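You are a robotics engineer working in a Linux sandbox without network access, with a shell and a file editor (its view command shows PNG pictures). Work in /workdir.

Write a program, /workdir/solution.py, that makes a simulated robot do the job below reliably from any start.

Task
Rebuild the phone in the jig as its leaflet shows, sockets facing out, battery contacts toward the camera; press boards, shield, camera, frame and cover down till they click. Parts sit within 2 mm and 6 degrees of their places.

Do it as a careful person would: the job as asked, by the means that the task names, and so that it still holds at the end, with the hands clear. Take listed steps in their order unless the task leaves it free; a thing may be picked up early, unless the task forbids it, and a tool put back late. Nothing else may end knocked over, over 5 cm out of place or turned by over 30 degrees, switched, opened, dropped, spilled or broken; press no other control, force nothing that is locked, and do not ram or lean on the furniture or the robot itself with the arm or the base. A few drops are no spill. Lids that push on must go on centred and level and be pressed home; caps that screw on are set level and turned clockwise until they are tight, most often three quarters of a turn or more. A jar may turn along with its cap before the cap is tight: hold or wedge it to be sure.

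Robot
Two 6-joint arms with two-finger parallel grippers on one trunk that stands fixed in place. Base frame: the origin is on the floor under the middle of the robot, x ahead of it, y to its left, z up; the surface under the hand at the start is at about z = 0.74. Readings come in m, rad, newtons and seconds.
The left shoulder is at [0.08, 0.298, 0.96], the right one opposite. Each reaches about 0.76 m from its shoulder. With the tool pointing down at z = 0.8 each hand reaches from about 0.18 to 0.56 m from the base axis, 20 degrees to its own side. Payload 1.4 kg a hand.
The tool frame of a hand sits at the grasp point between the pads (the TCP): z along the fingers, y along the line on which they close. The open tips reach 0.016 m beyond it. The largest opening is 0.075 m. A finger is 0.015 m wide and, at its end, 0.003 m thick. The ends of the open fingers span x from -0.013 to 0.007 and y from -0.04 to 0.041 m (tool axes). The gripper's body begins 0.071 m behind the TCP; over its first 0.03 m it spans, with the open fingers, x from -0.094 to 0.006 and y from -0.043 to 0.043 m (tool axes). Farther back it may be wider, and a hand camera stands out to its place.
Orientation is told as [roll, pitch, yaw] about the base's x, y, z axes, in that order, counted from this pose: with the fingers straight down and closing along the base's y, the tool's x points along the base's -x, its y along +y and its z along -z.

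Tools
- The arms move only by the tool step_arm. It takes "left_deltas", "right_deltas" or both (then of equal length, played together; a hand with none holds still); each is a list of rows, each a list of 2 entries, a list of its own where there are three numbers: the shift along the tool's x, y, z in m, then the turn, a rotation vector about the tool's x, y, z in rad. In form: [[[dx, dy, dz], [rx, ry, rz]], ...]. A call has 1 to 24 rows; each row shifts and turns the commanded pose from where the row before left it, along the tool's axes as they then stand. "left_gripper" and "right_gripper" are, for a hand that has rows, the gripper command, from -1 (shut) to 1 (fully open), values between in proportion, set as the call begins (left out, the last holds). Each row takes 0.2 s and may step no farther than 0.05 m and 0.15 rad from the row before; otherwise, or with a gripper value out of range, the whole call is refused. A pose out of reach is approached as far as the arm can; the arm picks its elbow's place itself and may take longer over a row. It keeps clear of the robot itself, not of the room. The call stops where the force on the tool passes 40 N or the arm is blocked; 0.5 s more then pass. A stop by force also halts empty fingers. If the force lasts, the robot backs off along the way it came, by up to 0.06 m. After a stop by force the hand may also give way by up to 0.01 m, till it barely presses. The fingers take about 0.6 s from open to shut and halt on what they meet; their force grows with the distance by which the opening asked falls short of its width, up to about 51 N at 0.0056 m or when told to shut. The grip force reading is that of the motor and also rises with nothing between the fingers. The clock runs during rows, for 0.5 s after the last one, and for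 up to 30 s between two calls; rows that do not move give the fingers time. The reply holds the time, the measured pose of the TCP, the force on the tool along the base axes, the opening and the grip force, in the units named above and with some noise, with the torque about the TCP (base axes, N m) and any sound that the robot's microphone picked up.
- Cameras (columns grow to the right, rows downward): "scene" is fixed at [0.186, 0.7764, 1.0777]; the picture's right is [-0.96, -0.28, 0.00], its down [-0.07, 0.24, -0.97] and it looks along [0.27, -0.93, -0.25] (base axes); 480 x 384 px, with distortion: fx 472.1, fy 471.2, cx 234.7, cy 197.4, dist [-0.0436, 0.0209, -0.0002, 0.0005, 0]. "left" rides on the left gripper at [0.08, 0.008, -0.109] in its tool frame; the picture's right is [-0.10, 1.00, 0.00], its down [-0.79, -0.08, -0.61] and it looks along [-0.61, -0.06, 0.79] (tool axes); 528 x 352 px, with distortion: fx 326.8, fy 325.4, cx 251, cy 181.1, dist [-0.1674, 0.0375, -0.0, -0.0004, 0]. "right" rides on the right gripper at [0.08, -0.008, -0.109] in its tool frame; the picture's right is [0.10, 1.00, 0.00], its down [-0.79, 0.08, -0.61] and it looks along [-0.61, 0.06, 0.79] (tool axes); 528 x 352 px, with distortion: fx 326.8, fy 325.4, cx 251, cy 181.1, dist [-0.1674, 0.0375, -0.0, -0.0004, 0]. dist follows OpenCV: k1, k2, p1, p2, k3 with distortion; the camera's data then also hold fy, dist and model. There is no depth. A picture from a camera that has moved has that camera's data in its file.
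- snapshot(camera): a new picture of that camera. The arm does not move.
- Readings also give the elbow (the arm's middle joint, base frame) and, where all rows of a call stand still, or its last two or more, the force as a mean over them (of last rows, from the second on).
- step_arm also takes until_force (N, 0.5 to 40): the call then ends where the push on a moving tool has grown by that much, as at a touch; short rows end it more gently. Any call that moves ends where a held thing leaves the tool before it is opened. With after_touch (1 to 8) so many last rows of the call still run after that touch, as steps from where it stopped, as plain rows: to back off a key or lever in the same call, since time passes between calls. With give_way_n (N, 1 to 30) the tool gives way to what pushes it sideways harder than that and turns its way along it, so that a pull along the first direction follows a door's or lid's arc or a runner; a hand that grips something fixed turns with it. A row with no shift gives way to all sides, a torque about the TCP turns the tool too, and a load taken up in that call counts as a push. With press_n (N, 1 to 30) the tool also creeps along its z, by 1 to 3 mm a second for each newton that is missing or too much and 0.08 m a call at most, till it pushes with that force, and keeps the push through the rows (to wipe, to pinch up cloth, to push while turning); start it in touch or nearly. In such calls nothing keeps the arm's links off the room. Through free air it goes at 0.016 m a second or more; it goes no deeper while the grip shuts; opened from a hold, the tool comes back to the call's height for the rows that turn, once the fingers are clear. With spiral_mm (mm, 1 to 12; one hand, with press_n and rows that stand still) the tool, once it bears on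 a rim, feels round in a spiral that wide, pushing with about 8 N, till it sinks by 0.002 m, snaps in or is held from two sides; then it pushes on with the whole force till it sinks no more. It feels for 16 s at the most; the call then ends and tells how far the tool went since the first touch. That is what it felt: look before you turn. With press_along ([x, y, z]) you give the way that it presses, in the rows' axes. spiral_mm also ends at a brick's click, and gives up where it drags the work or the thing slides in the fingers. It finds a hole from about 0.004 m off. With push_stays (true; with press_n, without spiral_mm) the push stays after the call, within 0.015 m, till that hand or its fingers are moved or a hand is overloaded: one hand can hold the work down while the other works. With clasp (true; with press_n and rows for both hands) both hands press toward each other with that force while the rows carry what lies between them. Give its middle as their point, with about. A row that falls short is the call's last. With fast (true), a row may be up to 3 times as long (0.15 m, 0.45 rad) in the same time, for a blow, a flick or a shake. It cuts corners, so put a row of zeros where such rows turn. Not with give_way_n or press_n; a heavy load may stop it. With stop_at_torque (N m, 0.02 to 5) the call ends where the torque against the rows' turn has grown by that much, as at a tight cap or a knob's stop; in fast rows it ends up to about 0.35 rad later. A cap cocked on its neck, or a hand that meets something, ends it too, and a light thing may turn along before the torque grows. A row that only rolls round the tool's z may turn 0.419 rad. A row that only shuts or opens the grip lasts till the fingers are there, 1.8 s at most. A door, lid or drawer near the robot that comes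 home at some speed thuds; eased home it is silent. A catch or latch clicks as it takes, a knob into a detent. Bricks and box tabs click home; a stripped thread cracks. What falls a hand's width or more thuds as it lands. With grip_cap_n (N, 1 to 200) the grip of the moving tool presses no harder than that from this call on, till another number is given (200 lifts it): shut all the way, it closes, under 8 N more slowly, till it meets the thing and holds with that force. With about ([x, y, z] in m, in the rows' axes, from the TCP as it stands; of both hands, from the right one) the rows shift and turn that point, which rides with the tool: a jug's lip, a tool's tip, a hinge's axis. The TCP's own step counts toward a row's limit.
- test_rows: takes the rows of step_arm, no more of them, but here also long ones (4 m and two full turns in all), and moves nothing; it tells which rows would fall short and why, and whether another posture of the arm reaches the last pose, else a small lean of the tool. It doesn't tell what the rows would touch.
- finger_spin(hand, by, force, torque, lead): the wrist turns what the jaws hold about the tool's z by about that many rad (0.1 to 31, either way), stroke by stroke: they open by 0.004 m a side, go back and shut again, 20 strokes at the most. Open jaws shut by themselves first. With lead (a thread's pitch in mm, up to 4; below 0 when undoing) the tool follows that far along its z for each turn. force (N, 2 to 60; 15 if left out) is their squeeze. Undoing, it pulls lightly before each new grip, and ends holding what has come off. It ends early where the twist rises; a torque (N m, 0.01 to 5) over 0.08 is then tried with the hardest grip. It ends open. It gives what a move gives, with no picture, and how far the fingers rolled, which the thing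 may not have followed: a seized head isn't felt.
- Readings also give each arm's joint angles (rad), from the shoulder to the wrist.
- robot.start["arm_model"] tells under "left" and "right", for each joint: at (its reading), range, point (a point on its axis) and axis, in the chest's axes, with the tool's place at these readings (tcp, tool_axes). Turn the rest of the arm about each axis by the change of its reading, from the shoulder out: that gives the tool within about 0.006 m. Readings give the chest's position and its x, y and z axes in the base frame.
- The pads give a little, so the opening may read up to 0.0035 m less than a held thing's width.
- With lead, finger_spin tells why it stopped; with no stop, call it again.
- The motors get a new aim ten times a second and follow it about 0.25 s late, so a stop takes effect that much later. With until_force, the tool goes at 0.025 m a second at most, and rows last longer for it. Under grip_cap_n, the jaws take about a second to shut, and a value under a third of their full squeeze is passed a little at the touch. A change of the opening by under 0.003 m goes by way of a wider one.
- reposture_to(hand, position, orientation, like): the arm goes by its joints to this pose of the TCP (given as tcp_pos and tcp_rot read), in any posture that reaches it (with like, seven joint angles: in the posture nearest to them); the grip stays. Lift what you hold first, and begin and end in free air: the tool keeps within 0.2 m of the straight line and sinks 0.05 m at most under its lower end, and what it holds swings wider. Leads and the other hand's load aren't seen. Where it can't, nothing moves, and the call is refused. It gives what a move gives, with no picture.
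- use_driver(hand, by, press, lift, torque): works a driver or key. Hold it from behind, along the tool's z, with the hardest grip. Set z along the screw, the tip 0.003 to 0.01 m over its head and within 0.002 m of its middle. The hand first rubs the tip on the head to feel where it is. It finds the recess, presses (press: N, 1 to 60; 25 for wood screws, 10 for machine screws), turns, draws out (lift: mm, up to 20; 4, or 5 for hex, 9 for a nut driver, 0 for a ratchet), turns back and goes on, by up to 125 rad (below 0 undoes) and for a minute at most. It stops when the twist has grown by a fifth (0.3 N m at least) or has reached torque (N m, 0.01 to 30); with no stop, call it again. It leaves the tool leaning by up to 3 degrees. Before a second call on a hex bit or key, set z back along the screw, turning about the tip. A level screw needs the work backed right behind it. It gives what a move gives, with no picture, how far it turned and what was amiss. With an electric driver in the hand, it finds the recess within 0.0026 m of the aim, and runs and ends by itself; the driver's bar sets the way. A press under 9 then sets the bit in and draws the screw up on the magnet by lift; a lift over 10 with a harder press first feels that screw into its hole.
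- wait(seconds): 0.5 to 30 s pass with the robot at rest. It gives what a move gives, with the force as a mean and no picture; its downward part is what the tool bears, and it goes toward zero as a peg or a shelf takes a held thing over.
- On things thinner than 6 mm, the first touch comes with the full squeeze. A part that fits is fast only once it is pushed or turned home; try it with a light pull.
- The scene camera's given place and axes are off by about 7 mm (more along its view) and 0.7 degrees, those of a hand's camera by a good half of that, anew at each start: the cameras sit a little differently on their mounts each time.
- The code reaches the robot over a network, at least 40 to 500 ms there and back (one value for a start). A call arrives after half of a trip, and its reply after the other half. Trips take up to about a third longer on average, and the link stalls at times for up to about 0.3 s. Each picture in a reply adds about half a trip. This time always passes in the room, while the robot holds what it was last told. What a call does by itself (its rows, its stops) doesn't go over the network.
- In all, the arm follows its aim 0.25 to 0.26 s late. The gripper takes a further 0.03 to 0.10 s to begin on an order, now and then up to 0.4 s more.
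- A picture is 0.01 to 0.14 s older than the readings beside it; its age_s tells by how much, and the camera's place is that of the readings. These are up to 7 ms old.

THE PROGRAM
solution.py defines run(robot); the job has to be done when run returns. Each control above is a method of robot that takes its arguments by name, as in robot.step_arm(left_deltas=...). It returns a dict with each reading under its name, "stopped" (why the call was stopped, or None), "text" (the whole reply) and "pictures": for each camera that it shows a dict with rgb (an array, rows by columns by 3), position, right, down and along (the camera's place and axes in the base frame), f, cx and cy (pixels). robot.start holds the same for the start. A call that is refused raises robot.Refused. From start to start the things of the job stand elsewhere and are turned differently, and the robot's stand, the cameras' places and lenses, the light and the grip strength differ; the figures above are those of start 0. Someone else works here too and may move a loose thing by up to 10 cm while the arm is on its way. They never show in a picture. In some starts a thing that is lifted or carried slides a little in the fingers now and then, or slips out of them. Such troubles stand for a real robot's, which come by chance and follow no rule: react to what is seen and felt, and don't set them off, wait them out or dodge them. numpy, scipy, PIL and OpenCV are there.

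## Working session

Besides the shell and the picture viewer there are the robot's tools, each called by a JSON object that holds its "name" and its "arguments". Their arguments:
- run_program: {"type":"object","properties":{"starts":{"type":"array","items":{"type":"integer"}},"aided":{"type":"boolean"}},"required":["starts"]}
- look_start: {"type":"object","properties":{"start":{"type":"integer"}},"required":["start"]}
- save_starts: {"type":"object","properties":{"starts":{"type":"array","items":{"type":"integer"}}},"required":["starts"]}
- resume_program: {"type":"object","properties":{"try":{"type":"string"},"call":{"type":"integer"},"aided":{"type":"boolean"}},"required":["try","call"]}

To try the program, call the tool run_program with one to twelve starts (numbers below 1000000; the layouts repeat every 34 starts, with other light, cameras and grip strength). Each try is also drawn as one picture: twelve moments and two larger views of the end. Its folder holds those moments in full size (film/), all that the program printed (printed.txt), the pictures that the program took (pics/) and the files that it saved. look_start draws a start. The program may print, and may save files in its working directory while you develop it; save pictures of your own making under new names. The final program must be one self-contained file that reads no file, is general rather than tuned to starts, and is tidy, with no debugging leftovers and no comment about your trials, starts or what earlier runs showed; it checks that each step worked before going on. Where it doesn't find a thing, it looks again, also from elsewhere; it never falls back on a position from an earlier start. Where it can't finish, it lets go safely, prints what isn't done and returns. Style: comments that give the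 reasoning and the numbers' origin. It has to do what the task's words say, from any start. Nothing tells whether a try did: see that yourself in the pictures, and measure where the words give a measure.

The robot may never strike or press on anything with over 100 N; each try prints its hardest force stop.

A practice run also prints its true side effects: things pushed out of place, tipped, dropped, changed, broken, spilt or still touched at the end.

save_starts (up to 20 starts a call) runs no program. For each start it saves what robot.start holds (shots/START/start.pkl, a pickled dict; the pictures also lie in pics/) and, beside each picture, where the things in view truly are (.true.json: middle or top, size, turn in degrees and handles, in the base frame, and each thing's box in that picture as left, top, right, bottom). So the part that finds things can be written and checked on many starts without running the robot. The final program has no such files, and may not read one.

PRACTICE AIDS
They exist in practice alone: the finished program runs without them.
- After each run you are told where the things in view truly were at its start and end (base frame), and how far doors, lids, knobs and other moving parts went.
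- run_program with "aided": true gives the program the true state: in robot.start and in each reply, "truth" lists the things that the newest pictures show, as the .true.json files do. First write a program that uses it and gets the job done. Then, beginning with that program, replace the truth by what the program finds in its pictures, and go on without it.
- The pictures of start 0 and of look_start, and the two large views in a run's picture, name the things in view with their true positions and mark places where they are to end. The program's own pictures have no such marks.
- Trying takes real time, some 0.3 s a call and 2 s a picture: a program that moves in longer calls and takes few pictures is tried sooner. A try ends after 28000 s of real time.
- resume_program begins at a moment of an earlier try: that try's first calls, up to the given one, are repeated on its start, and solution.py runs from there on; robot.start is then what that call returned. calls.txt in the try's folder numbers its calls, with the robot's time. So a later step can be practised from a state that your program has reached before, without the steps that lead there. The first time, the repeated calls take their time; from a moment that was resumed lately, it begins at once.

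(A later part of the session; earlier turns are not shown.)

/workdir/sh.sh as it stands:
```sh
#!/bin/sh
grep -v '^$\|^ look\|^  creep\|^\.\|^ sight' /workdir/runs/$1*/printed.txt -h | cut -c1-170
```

```bash
cd /workdir; ./sh.sh 025 | cut -c1-220 | head -400
```

```text
===== logic board
pick[6] logic board left 0 35
picked[21] tip [-0.1 -1.3  1.3] rot [-1.  -0.1  0.1] 15.2
   [31] t=51.3  ['heard: snap']
hover[53]  edge [ 0.   0.1  1.6 -0.7  0.4 -0.1] F [ 3.1 -3.3 -2.8] tips [13.  12.6  1.3] 15.0
rubbed[54]  edge [-0.6 -0.1 -0.6 -0.7  0.5 -0.1] F [-1.5  1.5 -0.6] tips [13.  12.6  1.3] 15.0
INSPECT[61] logic board [ 0.1  0.1  0.5 -0.4  0.2  0.1] sd [0.1 0.2 0.2 0.2 0.2 0.2] True
   TRUTH[61] logic board xy [-0.  0.] yaw 0.0 tilt 0 [0.768, 0.772] chassis [0.523, -0.002, 0.767] -90.0
===== shield
pick[61] shield left 0 30
picked[74] tip [0.  0.7 1.4] rot [ 1.1 -0.  -1.1] 19.8
hover[101]  edge [ 0.3 -0.5  4.2  0.3 -0.4 -0.5] F [-3.5  2.8 -1.5] tips [-0.  -0.6  1.1] 19.8
rubbed[108]  edge [ 0.2 -0.4  1.8  0.6 -0.6 -0.5] F [-3.1  1.6  0.6] tips [-0.  -0.6  1. ] 19.8
   [109] t=119.8  ['heard: snap']
INSPECT[116] shield [ 0.1  0.3  0.1  0.7 -0.6 -0.7] sd [0.2 0.3 0.3 0.6 0.7 0.7] True
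   TRUTH[116] shield xy [ 0.  -0.6] yaw 0.0 tilt 0 [0.77, 0.773] chassis [0.523, -0.002, 0.767] -90.0
===== camera
pick[116] camera left 0 35
picked[129] tip [-0.2 -1.7  2.2] rot [-0.9 -0.5  0.4] 10.8
hover[144]  edge [0.6 1.2 2.  5.  0.  0.3] F [1.3 0.1 0.2] tips [-0.2 -2.4  2.2] 10.8
   [151] t=163.1  ['heard: snap']
rubbed[151]  edge [ 0.6 -0.1 -1.   4.7  0.3  0.2] F [-0.2  1.6  2.8] tips [-0.2 -2.5  2.2] 10.8
INSPECT[158] camera [ 0.2  0.5 -0.1 -0.2 -0.1  0.9] sd [0.2 0.3 0.2 1.2 1.2 1.5] True
   TRUTH[158] camera xy [-0.  0.] yaw 1.0 tilt 0 [0.767, 0.775] chassis [0.523, -0.002, 0.767] -90.0
===== buzzer
pick[158] buzzer right 0 35
picked[191] tip [ 0.  -0.4  1.7] rot [ 0.1 -0.2 -0.2] 9.9
hover[227]  edge [ 0.1  1.5  2.4  5.6 -0.2  0. ] F [ 1.5  1.2 -2.1] tips [ 0.  -1.1  1.6] 9.9
rubbed[237]  edge [-0.1  0.3  1.2  5.3 -0.3 -0. ] F [ 0.7 -1.7  0.8] tips [ 0.1 -1.2  1.6] 9.9
INSPECT[245] buzzer [-0.1  0.5  0.1 -0.1  0.4 -0.8] sd [0.2 0.3 0.3 0.9 0.9 7.6] False
   TRUTH[245] buzzer xy [-0.1 -0.5] yaw -6.0 tilt 7 [0.767, 0.774] chassis [0.523, -0.002, 0.767] -90.0
===== earphone socket
pick[245] earphone socket left 0 30
picked[258] tip [-0.1 -1.1  1.8] rot [-0.1  0.2  0.6] 8.0
hover[266]  edge [0.3 0.6 3.5 5.3 0.1 0.2] F [-0.7  0.9  1.5] tips [-0.1 -2.   1.9] 8.0
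rubbed[278]  edge [ 0.4  1.9 -0.1  6.2  0.3  0.5] F [1.7 0.4 4.6] tips [-0.1 -2.1  1.8] 8.0
INSPECT[286] earphone socket [ 0.4  0.   0.5 -1.7 -3.1 -1.1] sd [0.3 0.3 0.3 1.2 2.5 2. ] False
   TRUTH[286] earphone socket xy [ 0.6 -0.4] yaw -11.0 tilt 13 [0.767, 0.774] chassis [0.523, -0.002, 0.767] -90.0
===== port board
pick[286] port board left 0 20
picked[299] tip [-0.1  0.5  1.3] rot [ 0.5 -0.4  0.6] 8.3
   [315] t=340.8  ['heard: snap']
hover[328]  edge [-0.   1.4  3.   4.7  0.2  0.1] F [ 0.4  0.6 -1.8] tips [ 0.5 -0.7  1.3] 8.3
rubbed[329]  edge [-1.4 -1.1  2.   4.3  0.5 -0.1] F [-0.7  1.4 -0.8] tips [ 0.5 -0.7  1.3] 8.3
INSPECT[336] port board [-0.   0.9  0.1  6.9  0.6  1.1] sd [0.2 0.2 0.4 1.3 1.  0.6] True
   TRUTH[336] port board xy [-0.5 -0. ] yaw 0.0 tilt 1 [0.769, 0.774] chassis [0.521, -0.002, 0.768] -90.0
===== speaker
pick[336] speaker left 0 20
picked[354] tip [0.  1.2 1.7] rot [ 1.8 -0.3 -0.2] 16.1
hover[365]  edge [0.3 1.2 2.3 5.8 0.7 0.7] F [0.  1.1 1.5] tips [ 0.  -0.1  1.7] 16.1
rubbed[374]  edge [0.2 1.4 1.1 6.  0.4 0. ] F [ 2.  -0.8  4.3] tips [-0.  -0.2  1.7] 16.1
INSPECT[382] speaker [-0.1  1.4  0.9  5.8  0.2 -1.3] sd [0.2 0.2 0.3 1.  1.1 0.9] False
   TRUTH[382] speaker xy [-0.1  1. ] yaw -1.0 tilt 8 [0.769, 0.776] chassis [0.521, -0.002, 0.768] -90.0
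NUDGE[382]
INSPECT[410] speaker [-0.2 -0.2 -0.  -1.5  1.   0.2] sd [0.2 0.2 0.3 0.8 1.  1. ] False
   TRUTH[410] speaker xy [-0.1 -0. ] yaw 0.0 tilt 0 [0.767, 0.772] chassis [0.523, -0.002, 0.767] -90.0
===== frame
pick[410] frame right 0 20
picked[448] tip [-0.1 -0.9  0.1] rot [-0.6  1.  -0.3] 58.2
hover[471]  edge [-0.   0.8  3.4 -2.6 -0.4 -0.1] F [0.7 0.5 0.3] tips [ -0.2 -29.6  -0.3] 58.2
rubbed[484]  edge [ 0.2 -0.5  0.5 -2.  -0.6 -0.1] F [2.1 1.  0.1] tips [ -0.2 -29.4  -0.5] 58.2
   [487] t=507.4  ['heard: snap']
INSPECT[494] frame [ 0.   0.4 -1.1 -0.3 -0.1 -0.2] sd [0.1 0.1 0.2 0.1 0.2 0.1] True
   TRUTH[494] frame xy [-0.  0.] yaw 0.0 tilt 0 [0.766, 0.774] chassis [0.523, -0.002, 0.767] -90.0
===== battery
pick[494] battery right 0 20
picked[507] tip [-0.  -1.3  3.2] rot [ 0.1  0.3 -0. ] 39.1
   [516] t=543.4  ['heard: pop']
hover[530]  edge [-0.4  0.5  7.3  1.4 -0.6  0.1] F [ 1.8  1.2 -1.8] tips [-0.1 -2.2  2.9] 39.1
the battery does not go in
RECOVER[538] 39.1
   TRUTH[538] battery xy [ 4.6 -1.5] yaw 0.0 tilt 1 [0.773, 0.78] chassis [0.523, -0.002, 0.767] -90.0
hover[572]  edge [-0.1  2.   8.6  1.2 -0.2 -0.3] F [ 3.5  1.3 -1.5] tips [-0.  -2.3  2.9] 39.1
   [581] t=596.7  ['heard: pop']
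rubbed[582]  edge [ 0.3 -1.6  3.5  0.7  0.  -0. ] F [4.4 3.1 0.3] tips [-0.1 -2.1  2.8] 39.1
INSPECT[590] battery [-0.1 -0.3  0.7  0.8  0.4  0.1] sd [0.2 0.2 0.2 0.2 0.4 0.2] False
   TRUTH[590] battery xy [ 0.7 -0.5] yaw 0.0 tilt 0 [0.767, 0.774] chassis [0.523, -0.002, 0.767] -90.0
===== cover
pick[590] cover right 0 20
picked[602] tip [ 0.1 -0.8  0.4] rot [-0.   1.4 -1. ] 58.2
hover[616]  edge [-0.4  1.   5.5 -3.4 -0.4 -0.1] F [-3.7 -3.7 -0.6] tips [  0.  -29.8   0.2] 58.2
the cover does not go in
RECOVER[641] 58.2
   TRUTH[641] cover xy [-0. -2.] yaw 0.0 tilt 1 [0.772, 0.779] chassis [0.523, -0.003, 0.767] -90.0
hover[656]  edge [ 0.5  1.5  4.6 -2.9  0.2 -0. ] F [-2.9 -1.8  0.1] tips [ -0.2 -28.8   0. ] 58.2
rubbed[665]  edge [-0.9 -2.2 -3.6 -3.5 -0.4  0.5] F [0.3 1.8 1.9] tips [ -0.2 -28.8   0. ] 58.2
   [666] t=680.4  ['heard: snap']
INSPECT[673] cover [-0.7  0.7 -0.2 -1.2 -0.7  1.8] sd [0.1 0.1 0.2 0.1 0.2 0.1] True
   TRUTH[673] cover xy [1. 0.] yaw 0.0 tilt 0 [0.772, 0.776] chassis [0.523, -0.002, 0.767] -90.0
END calls 674 real 1054
```

```bash
cd /workdir; awk '/===== frame/,0' runs/025_start41/printed.txt | grep -v '^$' | cut -c1-250
```

```text
===== frame
.ck 410 t=436.5 real=612
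pick[410] frame right 0 20
 look[413] r 0.3s q0.77 d [ 0.6  1.3  1.1 -0.  -0.1 -0.6] gre0.66 fra0.88 cov0.62 fin0.82
  creep[416] True (-4.8 6.2 11.3) (-1.6 1.6 2.8) (-0.3 0.8 0.2) rot [ 0.1 -0.3 -0.2]
 look[417] r 0.3s q0.79 d [ 0.9  1.   1.2 -0.  -0.  -0. ] gre0.60 fra0.79 bat0.93 cov0.77 fin0.87
  creep[427] True (-1.4 1.5 8.3) (0.6 -0.1 2.6) (1.4 -0.3 -0.1) (0.3 -1.0 -0.8) (0.5 -1.5 -1.7) (0.0 -0.5 -1.3) (0.0 -0.5 -1.5) (0.3 -0.1 -1.1) (-0.6 -0.6 -1.2) (-0.0 -0.2 -0.9) (-0.7 0.6 -0.6) rot [-0.4  0.2  0.1]
 look[428] r 0.2s q0.80 d [-1.   2.4 -0.7 -0.1  0.1  0.2] gre0.67 fra0.78 bat0.89 cov0.84 fin0.84
  creep[436] True (-2.6 -1.2 -1.4) (-2.1 -0.8 -1.4) (-1.0 0.2 -1.3) (-0.7 0.4 -1.1) (0.6 1.2 -1.0) (0.6 1.0 -1.0) (0.3 0.6 -0.8) (0.5 0.6 -1.0) (0.6 -0.6 -0.6) rot [-0.6 -0.2  0. ]
 look[437] r 0.2s q0.81 d [ 0.3 -0.3 -0.8  0.  -0.  -0. ] gre0.69 fra0.80 bat0.91 cov0.78 fin0.86
  creep[440] True (1.3 0.1 -1.3) (0.6 -1.1 -1.0) (1.9 -0.1 -0.7) (1.0 -1.0 -0.5) rot [-0.7 -0.3  0.1]
 look[441] r 0.3s q0.80 d [-0.1 -0.9 -0.5 -0.   0.1 -0. ] gre0.76 fra0.80 bat0.90 cov0.72 fin0.85
  creep[444] True (2.1 -0.8 -0.7) (2.0 -1.0 -0.7) (1.2 -0.8 -0.3) (0.7 -0.9 -0.3) rot [-0.8  0.   0. ]
 look[445] r 0.2s q0.80 d [ 0.1 -0.3 -0.1 -0.  -0.   0. ] gre0.70 fra0.79 bat0.91 cov0.77 fin0.87
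 look[447] r 0.3s q0.81 d [ 0.3 -0.4 -0.3 -0.1  0.1 -0.1] gre0.67 fra0.81 bat0.91 cov0.78 fin0.84
picked[448] tip [-0.1 -0.9  0.1] rot [-0.6  1.  -0.3] 58.2
.ck 448 t=473.2 real=651
 look[450] r 0.4s q0.62 d [ 5.7 -1.6  3.8 -0.1 -0.3 -0.4] jig0.55 cha0.64 fin0.76 fra0.33
.look[450]  edge [ 4.   9.5 55.4 -1.4  0.4 -0.9] F [-7.  -5.2 -2.2] tips [ -0.1 -30.1   0. ] 58.2
  creep[453] True (-0.1 1.1 9.6) (-0.9 0.7 3.9) (0.1 -1.1 -1.4) rot [-0.7 -0.1  0.1]
 look[454] r 0.4s q0.47 d [ 0.7 -1.6  0.4 -0.2 -0.3 -0.1] jig0.52 cha0.43 fin0.81 fra0.60
.look[454]  edge [ 1.3  0.9  9.6 -2.9 -0.3  0.3] F [1.7 0.8 0.7] tips [ -0.2 -29.8  -0.2] 58.2
  creep[457] True (1.4 -0.9 5.0) (2.0 -3.2 -1.9) (-0.8 -0.6 -0.5) (-0.6 -0.6 -0.7) rot [-0.5 -0.2  0.3]
 look[458] r 0.3s q0.51 d [ 0.6  0.3  0.2 -0.  -0.1  0. ] jig0.56 cha0.46 fin0.80 fra0.62
.look[458]  edge [-1.   1.   3.9 -2.9 -0.2  0.3] F [-3.1 -2.4  0. ] tips [ -0.2 -29.7  -0.3] 58.2
  creep[470] False (-1.1 -0.5 -0.4) (-1.2 -0.3 -0.5) (-1.5 0.5 -0.5) (-1.6 0.6 -0.3) (-0.8 0.7 -0.9) (0.6 -1.5 -4.3) (1.3 -1.5 -3.9) (-0.7 0.2 1.2) (0.0 0.6 1.0) (1.4 1.0 1.8) (0.5 -0.5 -1.2) (1.1 -0.1 -1.4) (0.2 -0.5 -1.1) rot [-0.4 -0.4 -0.1]
 look[471] r 0.3s q0.52 d [ 0.   0.2 -0.2 -0.  -0.1  0. ] jig0.56 cha0.48 fin0.82 fra0.62
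.look[471]  edge [-0.   0.8  3.4 -2.6 -0.4 -0.1] F [0.7 0.5 0.3] tips [ -0.2 -29.6  -0.3] 58.2
hover[471]  edge [-0.   0.8  3.4 -2.6 -0.4 -0.1] F [0.7 0.5 0.3] tips [ -0.2 -29.6  -0.3] 58.2
.push[475] [0.  0.  1.5] edge [-0.2  1.5  2.6 -2.6 -0.2 -0.1] F [-0.3 -1.2  0.3] tips [ -0.2 -29.6  -0.3] 58.2
 look[476] r 0.3s q0.53 d [-0.2  0.7  0.3 -0.1 -0.3  0. ] jig0.56 cha0.51 fin0.81 fra0.63
.look[476]  edge [-0.9  1.4  3.6 -2.2 -0.3 -0. ] F [-0.3 -1.2  0.3] tips [ -0.2 -29.6  -0.4] 58.2
.push[477] [0.9 0.  1.5] edge [ 2.8  0.8  1.  -2.6 -0.9  0. ] F [-0.8 -1.2  1. ] tips [ -0.2 -29.6  -0.4] 58.2
 look[478] r 0.4s q0.56 d [-1.   2.   0.2 -0.  -0.2  0.2] jig0.56 cha0.57 fin0.82 fra0.65
.look[478]  edge [ 0.8 -0.   1.5 -2.3 -0.9  0.1] F [-0.8 -1.2  1. ] tips [ -0.2 -29.6  -0.4] 58.2
.push[479] [-0.9  0.   1.5] edge [-4.4 -1.3  1.4 -2.1 -0.2  0.4] F [-4.6 -2.8 -0.1] tips [ -0.2 -29.6  -0.4] 58.2
 look[480] r 0.3s q0.60 d [ 1.5 -2.2 -0.4 -0.1  0.2 -0.2] jig0.59 cha0.62 fin0.82 fra0.64
.look[480]  edge [-0.7  0.1  0.3 -2.5 -0.3  0.2] F [-4.6 -2.8 -0.1] tips [ -0.2 -29.6  -0.4] 58.2
.push[481] [ 0.8 -1.2  1.5] edge [ 1.6 -0.3 -0.8 -2.8 -0.6  0.1] F [-1.  -1.3  0.6] tips [ -0.2 -29.6  -0.4] 58.2
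 look[482] r 0.2s q0.57 d [-0.3  1.2  0.6  0.  -0.2  0.1] jig0.58 cha0.56 fin0.81 fra0.63
.look[482]  edge [ 0.2 -0.5  0.5 -2.3 -0.5 -0. ] F [-1.  -1.3  0.6] tips [ -0.2 -29.5  -0.5] 58.2
.push[483] [ 0.2 -2.5  1.5] edge [-1.9 -1.8  0.2 -2.4 -0.5  0.2] F [2.1 1.  0.1] tips [ -0.2 -29.5  -0.5] 58.2
 look[484] r 0.3s q0.59 d [ 1.2 -1.5 -0.1 -0.  -0.2 -0.2] jig0.59 cha0.59 fin0.79 fra0.64
.look[484]  edge [ 0.2 -0.5  0.5 -2.  -0.6 -0.1] F [2.1 1.  0.1] tips [ -0.2 -29.4  -0.5] 58.2
rubbed[484]  edge [ 0.2 -0.5  0.5 -2.  -0.6 -0.1] F [2.1 1.  0.1] tips [ -0.2 -29.4  -0.5] 58.2
.push[485] [ 0.  -2.5  3. ] edge [ 0.4 -1.2 -1.  -2.2 -0.6 -0.1] F [-0.8 -1.1  0.3] tips [ -0.2 -29.4  -0.5] 58.2
 look[486] r 0.3s q0.59 d [ 0.8 -0.   0.9  0.  -0.3 -0. ] jig0.58 cha0.61 fin0.79 fra0.61
.look[486]  edge [ 0.2 -1.   0.7 -1.5 -0.7 -0.1] F [-0.8 -1.1  0.3] tips [ -0.2 -29.3  -0.5] 58.2
   [487] t=507.4  ['heard: snap']
.push[487] [-0.1 -2.5  4.5] edge [ 0.3 -1.2 -2.9 -1.5 -0.6  0.1] F [-2.5 -3.7  1.3] tips [ -0.2 -29.3  -0.5] 58.2
 look[492] r 0.3s q0.71 d [1.3 2.9 2.8 0.2 0.  0.2] jig0.51 cha0.64 fra0.83 fin0.80
 look[494] r 0.3s q0.63 d [-3.1 -4.6  0.3 -0.6  0.3  0. ] jig0.69 cha0.54 fra0.63 fin0.78
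INSPECT[494] frame [ 0.   0.4 -1.1 -0.3 -0.1 -0.2] sd [0.1 0.1 0.2 0.1 0.2 0.1] True
   TRUTH[494] frame xy [-0.  0.] yaw 0.0 tilt 0 [0.766, 0.774] chassis [0.523, -0.002, 0.767] -90.0
===== battery
.ck 494 t=516.2 real=727
pick[494] battery right 0 20
 look[496] r 0.2s q0.82 d [-2.4 -2.  -5.  -0.6  0.3  0.3] gre0.74 bat0.87 cov0.77 fin0.73
  creep[499] True (3.6 2.9 13.6) (0.5 0.5 3.8) (-1.3 -0.8 -0.4) rot [0.1 0.1 0.2]
 look[500] r 0.2s q0.76 d [ 1.5  0.2  1.6  0.2 -0.2 -0.1] gre0.68 bat0.83 cov0.72 fin0.76
  creep[503] True (0.2 -0.0 8.3) (1.3 0.9 3.8) (-0.5 -0.8 0.6) (-0.5 -0.8 0.5) rot [-0.   0.1  0.2]
 look[504] r 0.1s q0.77 d [ 0.4 -0.7 -0.   0.  -0.  -0.1] gre0.69 bat0.82 cov0.76 fin0.77
 look[506] r 0.1s q0.75 d [-0.1  0.3  0.1 -0.  -0.   0. ] gre0.63 bat0.81 cov0.76 fin0.75
picked[507] tip [-0.  -1.3  3.2] rot [ 0.1  0.3 -0. ] 39.1
.ck 507 t=532.4 real=749
 look[509] r 0.3s q0.66 d [-0.6 -1.2 -1.   0.   0.   0. ] jig0.52 cha0.69 fin0.68 bat0.68
.look[509]  edge [ 3.   0.9 47.6  2.3  0.6  0.4] F [-7.4 -6.2 -0.2] tips [-0.  -2.5  3.2] 39.1
  creep[512] True (0.2 -0.2 9.1) (-0.2 -0.1 2.7) (-0.9 0.5 1.2) rot [-0.1 -0.2 -0. ]
 look[513] r 0.2s q0.67 d [ 1.1 -0.5 -0.  -0.   0.2 -0.1] jig0.57 cha0.71 fin0.69 bat0.83
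.look[513]  edge [-0.5  2.9 14.9  1.7 -0.1 -0.1] F [-1.8 -0.4  1.3] tips [-0.1 -2.4  3.1] 39.1
   [516] t=543.4  ['heard: pop']
  creep[525] False (-0.6 1.5 6.7) (-1.6 2.8 3.6) (0.9 -0.8 -2.5) (0.2 0.3 -2.2) (-0.3 0.1 -2.9) (-0.3 0.2 -2.7) (-0.1 -0.2 -2.5) (0.6 -0.6 -1.9) (0.8 -1.0 -2.2) (0.8 -1.8 -2.0) (1.8 -1.5 -2.1) (0.0 -0.8 -1.4) (0.1 -0.9 -1.2) rot [-1.  -0.7 -0. ]
 look[526] r 0.3s q0.58 d [-0.1  0.  -1.5  0.   0.1  0. ] jig0.46 cha0.66 fin0.70 bat0.67
.look[526]  edge [-0.1  0.   5.7  1.2 -0.6  0. ] F [-1.5 -0.8 -1.9] tips [-0.1 -2.2  3.1] 39.1
  creep[529] True (-0.3 -1.4 -2.6) (0.1 -0.8 -2.2) (0.1 -0.7 -1.7) (0.2 -0.5 -0.6) rot [-0.8 -0.5 -0. ]
 look[530] r 0.2s q0.60 d [-0.3  0.5 -1.  -0.1  0.2  0. ] jig0.46 cha0.69 fin0.72 bat0.72
.look[530]  edge [-0.4  0.5  7.3  1.4 -0.6  0.1] F [ 1.8  1.2 -1.8] tips [-0.1 -2.2  2.9] 39.1
hover[530]  edge [-0.4  0.5  7.3  1.4 -0.6  0.1] F [ 1.8  1.2 -1.8] tips [-0.1 -2.2  2.9] 39.1
.push[535] [0.  0.  1.5] edge [-1.3  1.2  4.7  1.9 -0.3  0.2] F [-0.6 -0.7 -0.1] tips [-0.1 -2.2  2.9] 39.1
 look[536] r 0.3s q0.61 d [ 0.3 -0.1  0.6  0.   0.1  0. ] jig0.46 cha0.70 fin0.71 bat0.46
.look[536]  edge [-1.2  1.6  6.   1.7 -0.3  0.1] F [-0.6 -0.7 -0.1] tips [-0.  -2.3  2.8] 39.1
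.push[537] [1.1 0.  1.5] edge [ 5.3 -0.2  5.8  1.1 -1.5 -0.2] F [-2.2 -1.6 -0.9] tips [-0.  -2.3  2.8] 39.1
 look[538] r 0.4s q0.61 d [-1.1  1.7 -0.3  0.   0.1  0.1] jig0.46 cha0.71 fin0.72 bat0.65
.look[538]  edge [ 3.7 -1.2  5.9  0.8 -1.4  0. ] F [-2.2 -1.6 -0.9] tips [-0.1 -2.3  2.8] 39.1
the battery does not go in
RECOVER[538] 39.1
   TRUTH[538] battery xy [ 4.6 -1.5] yaw 0.0 tilt 1 [0.773, 0.78] chassis [0.523, -0.002, 0.767] -90.0
.ck 540 t=563.4 real=807
 look[542] r 0.2s q0.70 d [-1.1 -0.2 -1.6 -0.   0.   0. ] jig0.59 cha0.75 fin0.72 bat0.73
.look[542]  edge [ 4.2 -3.6 32.9  0.8 -1.   0.3] F [ 6.8  4.6 -0.7] tips [-0.1 -2.4  2.8] 39.1
  creep[547] True (-2.2 2.6 13.0) (-1.6 1.8 9.2) (-0.7 1.3 6.2) (-0.0 1.9 2.0) (-1.0 0.1 -0.1) rot [ 0.   0.3 -0. ]
 look[548] r 0.3s q0.63 d [-0.2  0.3  0.7 -0.1  0.   0.1] jig0.53 cha0.68 fin0.69 bat0.75
.look[548]  edge [-1.   2.  14.9  1.8  0.3  0. ] F [1.7 0.7 1.7] tips [-0.1 -2.4  2.9] 39.1
  creep[554] True (-1.2 0.5 6.6) (0.9 -1.5 0.4) (0.5 -2.0 0.0) (0.3 -0.9 -1.5) (-1.9 -0.1 -0.1) (0.6 1.1 -0.1) (-0.3 0.4 -0.2) rot [-0.4 -0.1 -0.2]
 look[555] r 0.3s q0.62 d [0.2 0.8 0.  0.  0.1 0. ] jig0.49 cha0.69 fin0.70 bat0.74
.look[555]  edge [-1.   2.4  8.   1.4 -0.1 -0.3] F [-0.2  0.5  0.8] tips [-0.  -2.4  2.9] 39.1
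  creep[564] True (-1.3 0.9 -0.0) (0.5 0.3 -2.7) (0.0 -0.2 -2.4) (0.7 -0.6 -2.1) (1.7 0.5 -1.2) (0.6 -0.2 -1.5) (0.3 -0.6 -1.4) (0.1 0.5 -0.9) (-0.2 0.2 -1.1) (-0.4 0.3 -0.4) rot [-0.6 -0.5 -0. ]
 look[565] r 0.3s q0.62 d [ 0.  -1.1 -1.3 -0.   0.1 -0.1] jig0.46 cha0.71 fin0.72 bat0.76
.look[565]  edge [ 1.1  1.6  6.3  1.2 -0.6 -0.1] F [ 7.4  5.8 -1.6] tips [-0.1 -2.3  2.9] 39.1
  creep[571] True (1.0 0.1 -1.7) (1.2 -0.0 -2.0) (1.8 -1.2 -2.0) (1.1 -1.0 -0.8) (1.1 -1.1 -0.7) (-1.2 1.4 0.4) (-0.3 0.3 0.4) rot [-0.7 -0.1 -0.2]
 look[572] r 0.2s q0.62 d [ 0.2 -0.4 -0.6 -0.   0.  -0.1] jig0.48 cha0.69 fin0.72 bat0.79
.look[572]  edge [-0.1  2.   8.6  1.2 -0.2 -0.3] F [ 3.5  1.3 -1.5] tips [-0.  -2.3  2.9] 39.1
hover[572]  edge [-0.1  2.   8.6  1.2 -0.2 -0.3] F [ 3.5  1.3 -1.5] tips [-0.  -2.3  2.9] 39.1
.push[577] [0.  0.  1.5] edge [-0.6  1.6  3.9  1.2 -0.2 -0.3] F [1.1 0.1 0.7] tips [-0.  -2.3  2.9] 39.1
 look[578] r 0.3s q0.59 d [ 0.  -0.5  0.4  0.1 -0.1 -0.1] jig0.46 cha0.66 fin0.71 bat0.62
.look[578]  edge [-0.3  1.6  4.6  1.5 -0.1 -0.5] F [1.1 0.1 0.7] tips [-0.  -2.1  2.9] 39.1
.push[579] [ 0.  -1.2  1.5] edge [-0.5 -2.6  3.7  0.7 -0.1 -0.4] F [ 1.3  0.7 -0.2] tips [-0.  -2.1  2.9] 39.1
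 look[580] r 0.5s q0.60 d [ 0.8 -0.9 -0.2 -0.  -0.  -0. ] jig0.46 cha0.70 fin0.71 bat0.36
.look[580]  edge [ 0.3 -1.5  3.7  0.8 -0.1 -0.3] F [ 1.3  0.7 -0.2] tips [-0.1 -2.1  2.8] 39.1
   [581] t=596.7  ['heard: pop']
.push[581] [ 0.  -2.5  1.5] edge [-0.5 -1.9  3.4  0.7  0.2 -0.1] F [4.4 3.1 0.3] tips [-0.1 -2.1  2.8] 39.1
 look[582] r 0.3s q0.59 d [ 0.3 -0.8 -0.1 -0.2 -0.  -0.2] jig0.46 cha0.67 fin0.72 bat0.34
.look[582]  edge [ 0.3 -1.6  3.5  0.7  0.  -0. ] F [4.4 3.1 0.3] tips [-0.1 -2.1  2.8] 39.1
rubbed[582]  edge [ 0.3 -1.6  3.5  0.7  0.  -0. ] F [4.4 3.1 0.3] tips [-0.1 -2.1  2.8] 39.1
 look[588] r 0.4s q0.74 d [ 1.3  1.   1.3  0.  -0.1  0.1] jig0.57 cha0.79 bat0.75 fin0.75
 look[590] r 0.3s q0.64 d [-0.3 -0.1  0.8 -0.1 -0.1 -0.1] jig0.68 cha0.59 bat0.79 fin0.80
INSPECT[590] battery [-0.1 -0.3  0.7  0.8  0.4  0.1] sd [0.2 0.2 0.2 0.2 0.4 0.2] False
   TRUTH[590] battery xy [ 0.7 -0.5] yaw 0.0 tilt 0 [0.767, 0.774] chassis [0.523, -0.002, 0.767] -90.0
===== cover
.ck 590 t=606.6 real=879
pick[590] cover right 0 20
 look[592] r 0.2s q0.63 d [ 0.5  2.5 -2.1  0.2 -0.2  0.3] gre0.46 cov0.72 fin0.87
  creep[595] True (-2.2 4.6 15.4) (0.2 0.7 4.0) (0.9 -0.5 0.7) rot [ 0.1  0.1 -0.4]
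 look[596] r 0.2s q0.66 d [ 0.7  0.5  1.8 -0.  -0.   0.1] gre0.67 cov0.64 fin0.89
  creep[598] True (0.5 0.1 9.5) (0.8 -0.8 1.8) (-0.5 -0.8 -0.5) rot [ 0.1 -0.1 -0.2]
 look[599] r 0.2s q0.63 d [-0.  -1.6 -0.2  0.   0.1 -0.1] gre0.68 cov0.60 fin0.89
 look[601] r 0.2s q0.65 d [ 0.2  0.9  0.6  0.  -0.  -0. ] gre0.65 cov0.64 fin0.86
picked[602] tip [ 0.1 -0.8  0.4] rot [-0.   1.4 -1. ] 58.2
.ck 602 t=621.2 real=897
 look[604] r 0.4s q0.70 d [-0.4 -0.9 -0.6 -0.   0.  -0. ] jig0.57 cha0.73 fin0.72 cov0.57
.look[604]  edge [ 4.7  3.6 49.3 -1.7  0.3 -0.1] F [-7.8 -5.4 -1.1] tips [ -0.  -29.8   0.2] 58.2
  creep[606] True (-1.0 2.3 13.8) (0.4 -0.7 1.6) rot [-0.7 -0.3  0.1]
 look[607] r 0.3s q0.43 d [ 0.3 -0.1  0.4  0.   0.  -0.1] jig0.44 cha0.42 fin0.81 cov0.52
.look[607]  edge [ 0.6  1.1 12.9 -3.1 -0.4 -0. ] F [-2.  -1.3  1.4] tips [  0.  -29.8   0.2] 58.2
  creep[615] True (0.6 -0.2 7.4) (-1.1 -1.0 0.7) (-0.5 -0.9 -0.3) (0.1 0.9 -0.2) (-0.6 -1.3 -2.9) (-0.3 -1.4 -2.9) (0.1 -0.7 -2.5) (0.3 -0.9 -2.6) (-0.4 -0.2 -0.1) rot [-0.9 -0.3 -0. ]
 look[616] r 0.3s q0.36 d [ 0.1  0.4 -0.   0.   0.1  0.1] jig0.51 cha0.16 fin0.83 cov0.40
.look[616]  edge [-0.4  1.   5.5 -3.4 -0.4 -0.1] F [-3.7 -3.7 -0.6] tips [  0.  -29.8   0.2] 58.2
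hover[616]  edge [-0.4  1.   5.5 -3.4 -0.4 -0.1] F [-3.7 -3.7 -0.6] tips [  0.  -29.8   0.2] 58.2
.push[621] [0.  0.  1.5] edge [ 1.   1.8 -0.9 -3.2 -0.3 -0.1] F [-2.8 -1.9  1.7] tips [  0.  -29.8   0.2] 58.2
 look[622] r 0.3s q0.42 d [-0.5  1.5  0.4 -0.1  0.2  0.1] jig0.50 cha0.27 fin0.83 cov0.30
.look[622]  edge [ 1.   1.8 -0.9 -3.2 -0.3 -0.1] F [-2.8 -1.9  1.7] tips [  0.  -29.8   0.2] 58.2
.push[623] [-1.  -1.2  1.5] edge [-1.6  0.2 -1.2 -3.5 -0.1  0.1] F [ 1.6 -0.5  1.4] tips [  0.  -29.8   0.2] 58.2
 look[624] r 1.4s q0.43 d [ 0.2 -0.4  0.2 -0.4 -0.1 -0. ] jig0.51 cha0.27 fin0.83 cov0.46
.look[624]  edge [-0.9  0.3  2.  -1.5 -1.2 -0.1] F [ 1.6 -0.5  1.4] tips [ -0.1 -29.6   0.1] 58.2
.push[625] [ 1.  -1.2  1.5] edge [ 2.2 -0.1  0.8 -1.6 -1.9 -0.2] F [-4.3 -3.6  1.1] tips [ -0.1 -29.6   0.1] 58.2
 look[626] r 0.3s q0.39 d [0.1 1.6 0.4 0.1 0.  0. ] jig0.45 cha0.24 fin0.80 cov0.47
.look[626]  edge [ 2.2 -0.1  0.8 -1.6 -1.9 -0.2] F [-4.3 -3.6  1.1] tips [ -0.1 -29.6   0.1] 58.2
.push[627] [-1.2 -1.2  1.5] edge [-0.6 -0.6  0.8 -1.6 -1.4 -0.1] F [-2.5 -3.7  0.6] tips [ -0.1 -29.6   0.1] 58.2
 look[628] r 0.4s q0.41 d [ 0.7 -0.3  0.1 -0.1 -0.  -0. ] jig0.44 cha0.32 fin0.81 cov0.51
.look[628]  edge [-0.6 -0.6  0.8 -1.6 -1.4 -0.1] F [-2.5 -3.7  0.6] tips [ -0.1 -29.6   0.1] 58.2
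.push[629] [ 0.7 -2.5  1.5] edge [ 0.3 -0.9 -1.4 -1.6 -1.7 -0.1] F [3.9 2.3 1.1] tips [ -0.1 -29.6   0.1] 58.2
 look[630] r 0.4s q0.50 d [ 0.7  0.4  0.4 -0.1 -0.  -0.1] jig0.52 cha0.43 fin0.80 cov0.43
.look[630]  edge [-3.  -1.  -1.  -1.5 -2.   1.4] F [3.9 2.3 1.1] tips [ -0.1 -29.    0.1] 58.2
.push[631] [ 1.9 -2.5  1.5] edge [-0.7 -1.9 -1.2 -1.7 -2.4  1.4] F [-0.8  0.   0.6] tips [ -0.1 -29.    0.1] 58.2
 look[632] r 0.3s q0.49 d [ 1.2  1.9 -0.2  0.  -0.   0. ] jig0.53 cha0.37 fin0.79 cov0.45
.look[632]  edge [-3.2 -1.4 -1.4 -1.6 -2.5  1.7] F [-0.8  0.   0.6] tips [ -0.1 -28.9   0.1] 58.2
.push[633] [ 3.1 -2.5  1.5] edge [-0.8 -0.4 -2.3 -1.6 -2.7  1.7] F [2.4 2.2 2.1] tips [ -0.1 -28.9   0.1] 58.2
 look[634] r 0.4s q0.43 d [-0.5  2.1  0.2 -0.   0.   0.1] jig0.51 cha0.26 fin0.80 cov0.46
.look[634]  edge [-2.4 -1.5 -2.1 -1.6 -2.7  1.8] F [2.4 2.2 2.1] tips [ -0.1 -28.8   0.1] 58.2
.push[635] [ 3.5 -2.5  1.5] edge [-1.7 -1.5 -2.5 -1.7 -2.8  1.7] F [-1.1  0.4  1.5] tips [ -0.1 -28.8   0.1] 58.2
 look[636] r 0.3s q0.44 d [-0.   1.4  0.5  0.1 -0.1  0. ] jig0.52 cha0.26 fin0.81 cov0.45
.look[636]  edge [-2.2 -1.7 -2.  -1.6 -2.7  1.7] F [-1.1  0.4  1.5] tips [ -0.2 -28.8   0.1] 58.2
.push[637] [ 3.5 -2.5  1.5] edge [-2.2 -1.7 -2.  -1.6 -2.7  1.7] F [-0.5  1.   0.8] tips [ -0.2 -28.8   0.1] 58.2
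 look[638] r 0.3s q0.46 d [ 0.1  1.   0.3  0.  -0.   0. ] jig0.51 cha0.33 fin0.82 cov0.44
.look[638]  edge [-2.2 -1.7 -1.8 -1.5 -2.6  1.7] F [-0.5  1.   0.8] tips [ -0.2 -28.8   0.1] 58.2
.push[639] [ 3.5 -2.5  1.5] edge [-2.2 -1.7 -1.8 -1.5 -2.6  1.7] F [-0.2 -0.2  0.5] tips [ -0.2 -28.8   0.1] 58.2
 look[640] r 0.4s q0.48 d [ 0.1  0.9  0.2 -0.  -0.1  0. ] jig0.52 cha0.36 fin0.81 cov0.45
.look[640]  edge [-2.8 -1.5 -1.7 -1.6 -2.8  1.8] F [-0.2 -0.2  0.5] tips [ -0.2 -28.8   0. ] 58.2
.push[641] [ 3.5 -2.5  1.5] edge [-2.8 -1.5 -1.7 -1.6 -2.8  1.8] F [-0.7  0.3  2.7] tips [ -0.2 -28.8   0. ] 58.2
the cover does not go in
RECOVER[641] 58.2
   TRUTH[641] cover xy [-0. -2.] yaw 0.0 tilt 1 [0.772, 0.779] chassis [0.523, -0.003, 0.767] -90.0
.ck 643 t=660.2 real=991
 look[645] r 0.2s q0.18 d [ 1.   1.8  0.9  0.1 -0.   0. ] jig0.22 cha0.15 fin0.77 cov0.41
.look[645]  edge [-0.3 -1.8 34.3 -3.2 -0.8  1. ] F [-5.  -3.2 -2.6] tips [ -0.2 -28.8   0. ] 58.2
  creep[650] True (-0.5 1.1 12.8) (0.1 0.3 8.8) (-0.9 2.9 8.6) (0.6 0.6 2.0) (0.5 0.4 1.6) rot [ 0.1  0.3 -0.1]
 look[651] r 0.3s q0.34 d [-1.   1.8 -1.2  0.   0.1  0.1] jig0.42 cha0.24 fin0.78 cov0.37
.look[651]  edge [ 0.8  2.1 12.3 -2.4  0.3 -0.1] F [-3.3 -2.1  0.4] tips [ -0.2 -28.8   0. ] 58.2
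  creep[655] True (0.6 0.5 7.0) (1.8 -1.3 -0.8) (0.4 -0.8 -1.0) (-0.1 -0.4 -0.9) (0.2 -0.2 -0.8) rot [-0.4  0.2 -0. ]
 look[656] r 0.3s q0.35 d [-1.2  2.  -1.2  0.   0.1  0.1] jig0.40 cha0.25 fin0.81 cov0.32
.look[656]  edge [ 0.5  1.5  4.6 -2.9  0.2 -0. ] F [-2.9 -1.8  0.1] tips [ -0.2 -28.8   0. ] 58.2
hover[656]  edge [ 0.5  1.5  4.6 -2.9  0.2 -0. ] F [-2.9 -1.8  0.1] tips [ -0.2 -28.8   0. ] 58.2
.push[660] [0.  0.  1.5] edge [-2.9  2.  -0.2 -2.9  0.1  0.1] F [ 0.  -0.3  1.1] tips [ -0.2 -28.8   0. ] 58.2
 look[661] r 0.3s q0.29 d [ 0.1 -0.3 -1.  -0.1  0.1  0.2] jig0.34 cha0.22 fin0.79 cov0.34
.look[661]  edge [-2.9  2.  -0.2 -2.9  0.1  0.1] F [ 0.  -0.3  1.1] tips [ -0.2 -28.8   0. ] 58.2
.push[662] [ 1.2 -1.2  1.5] edge [-2.5  1.8 -1.5 -2.9  0.1  0.1] F [3.3 2.4 2.6] tips [ -0.2 -28.8   0. ] 58.2
 look[663] r 0.4s q0.44 d [-2.   0.1 -0.3 -0.1  0.3  0.2] jig0.54 cha0.23 fin0.79 cov0.32
.look[663]  edge [-1.8 -0.5 -2.4 -3.1 -0.   0.2] F [3.3 2.4 2.6] tips [ -0.2 -28.8   0. ] 58.2
.push[664] [ 2.4 -2.5  1.5] edge [-0.9 -2.2 -3.6 -3.5 -0.4  0.5] F [0.3 1.8 1.9] tips [ -0.2 -28.8   0. ] 58.2
 look[665] r 0.4s q0.41 d [ 1.1  1.5  0.2  0.1 -0.   0. ] jig0.51 cha0.22 fin0.81 cov0.38
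.look[665]  edge [-0.9 -2.2 -3.6 -3.5 -0.4  0.5] F [0.3 1.8 1.9] tips [ -0.2 -28.8   0. ] 58.2
rubbed[665]  edge [-0.9 -2.2 -3.6 -3.5 -0.4  0.5] F [0.3 1.8 1.9] tips [ -0.2 -28.8   0. ] 58.2
   [666] t=680.4  ['heard: snap']
.push[666] [ 0.  -2.5  3. ] edge [-5.3 -3.8 -4.7 -3.6 -0.1  0.9] F [0.7 0.5 2.1] tips [ -0.2 -28.8   0. ] 58.2
 look[671] r 0.4s q0.56 d [ 0.3 -0.3 -0.4  0.   0.  -0. ] jig0.55 cha0.41 cov0.61 fin0.79
 look[673] r 0.3s q0.62 d [ 2.3  1.8  3.1  0.1 -0.3  0.1] jig0.68 cha0.40 cov0.73 fin0.75
INSPECT[673] cover [-0.7  0.7 -0.2 -1.2 -0.7  1.8] sd [0.1 0.1 0.2 0.1 0.2 0.1] True
   TRUTH[673] cover xy [1. 0.] yaw 0.0 tilt 0 [0.772, 0.776] chassis [0.523, -0.002, 0.767] -90.0
END calls 674 real 1054
```

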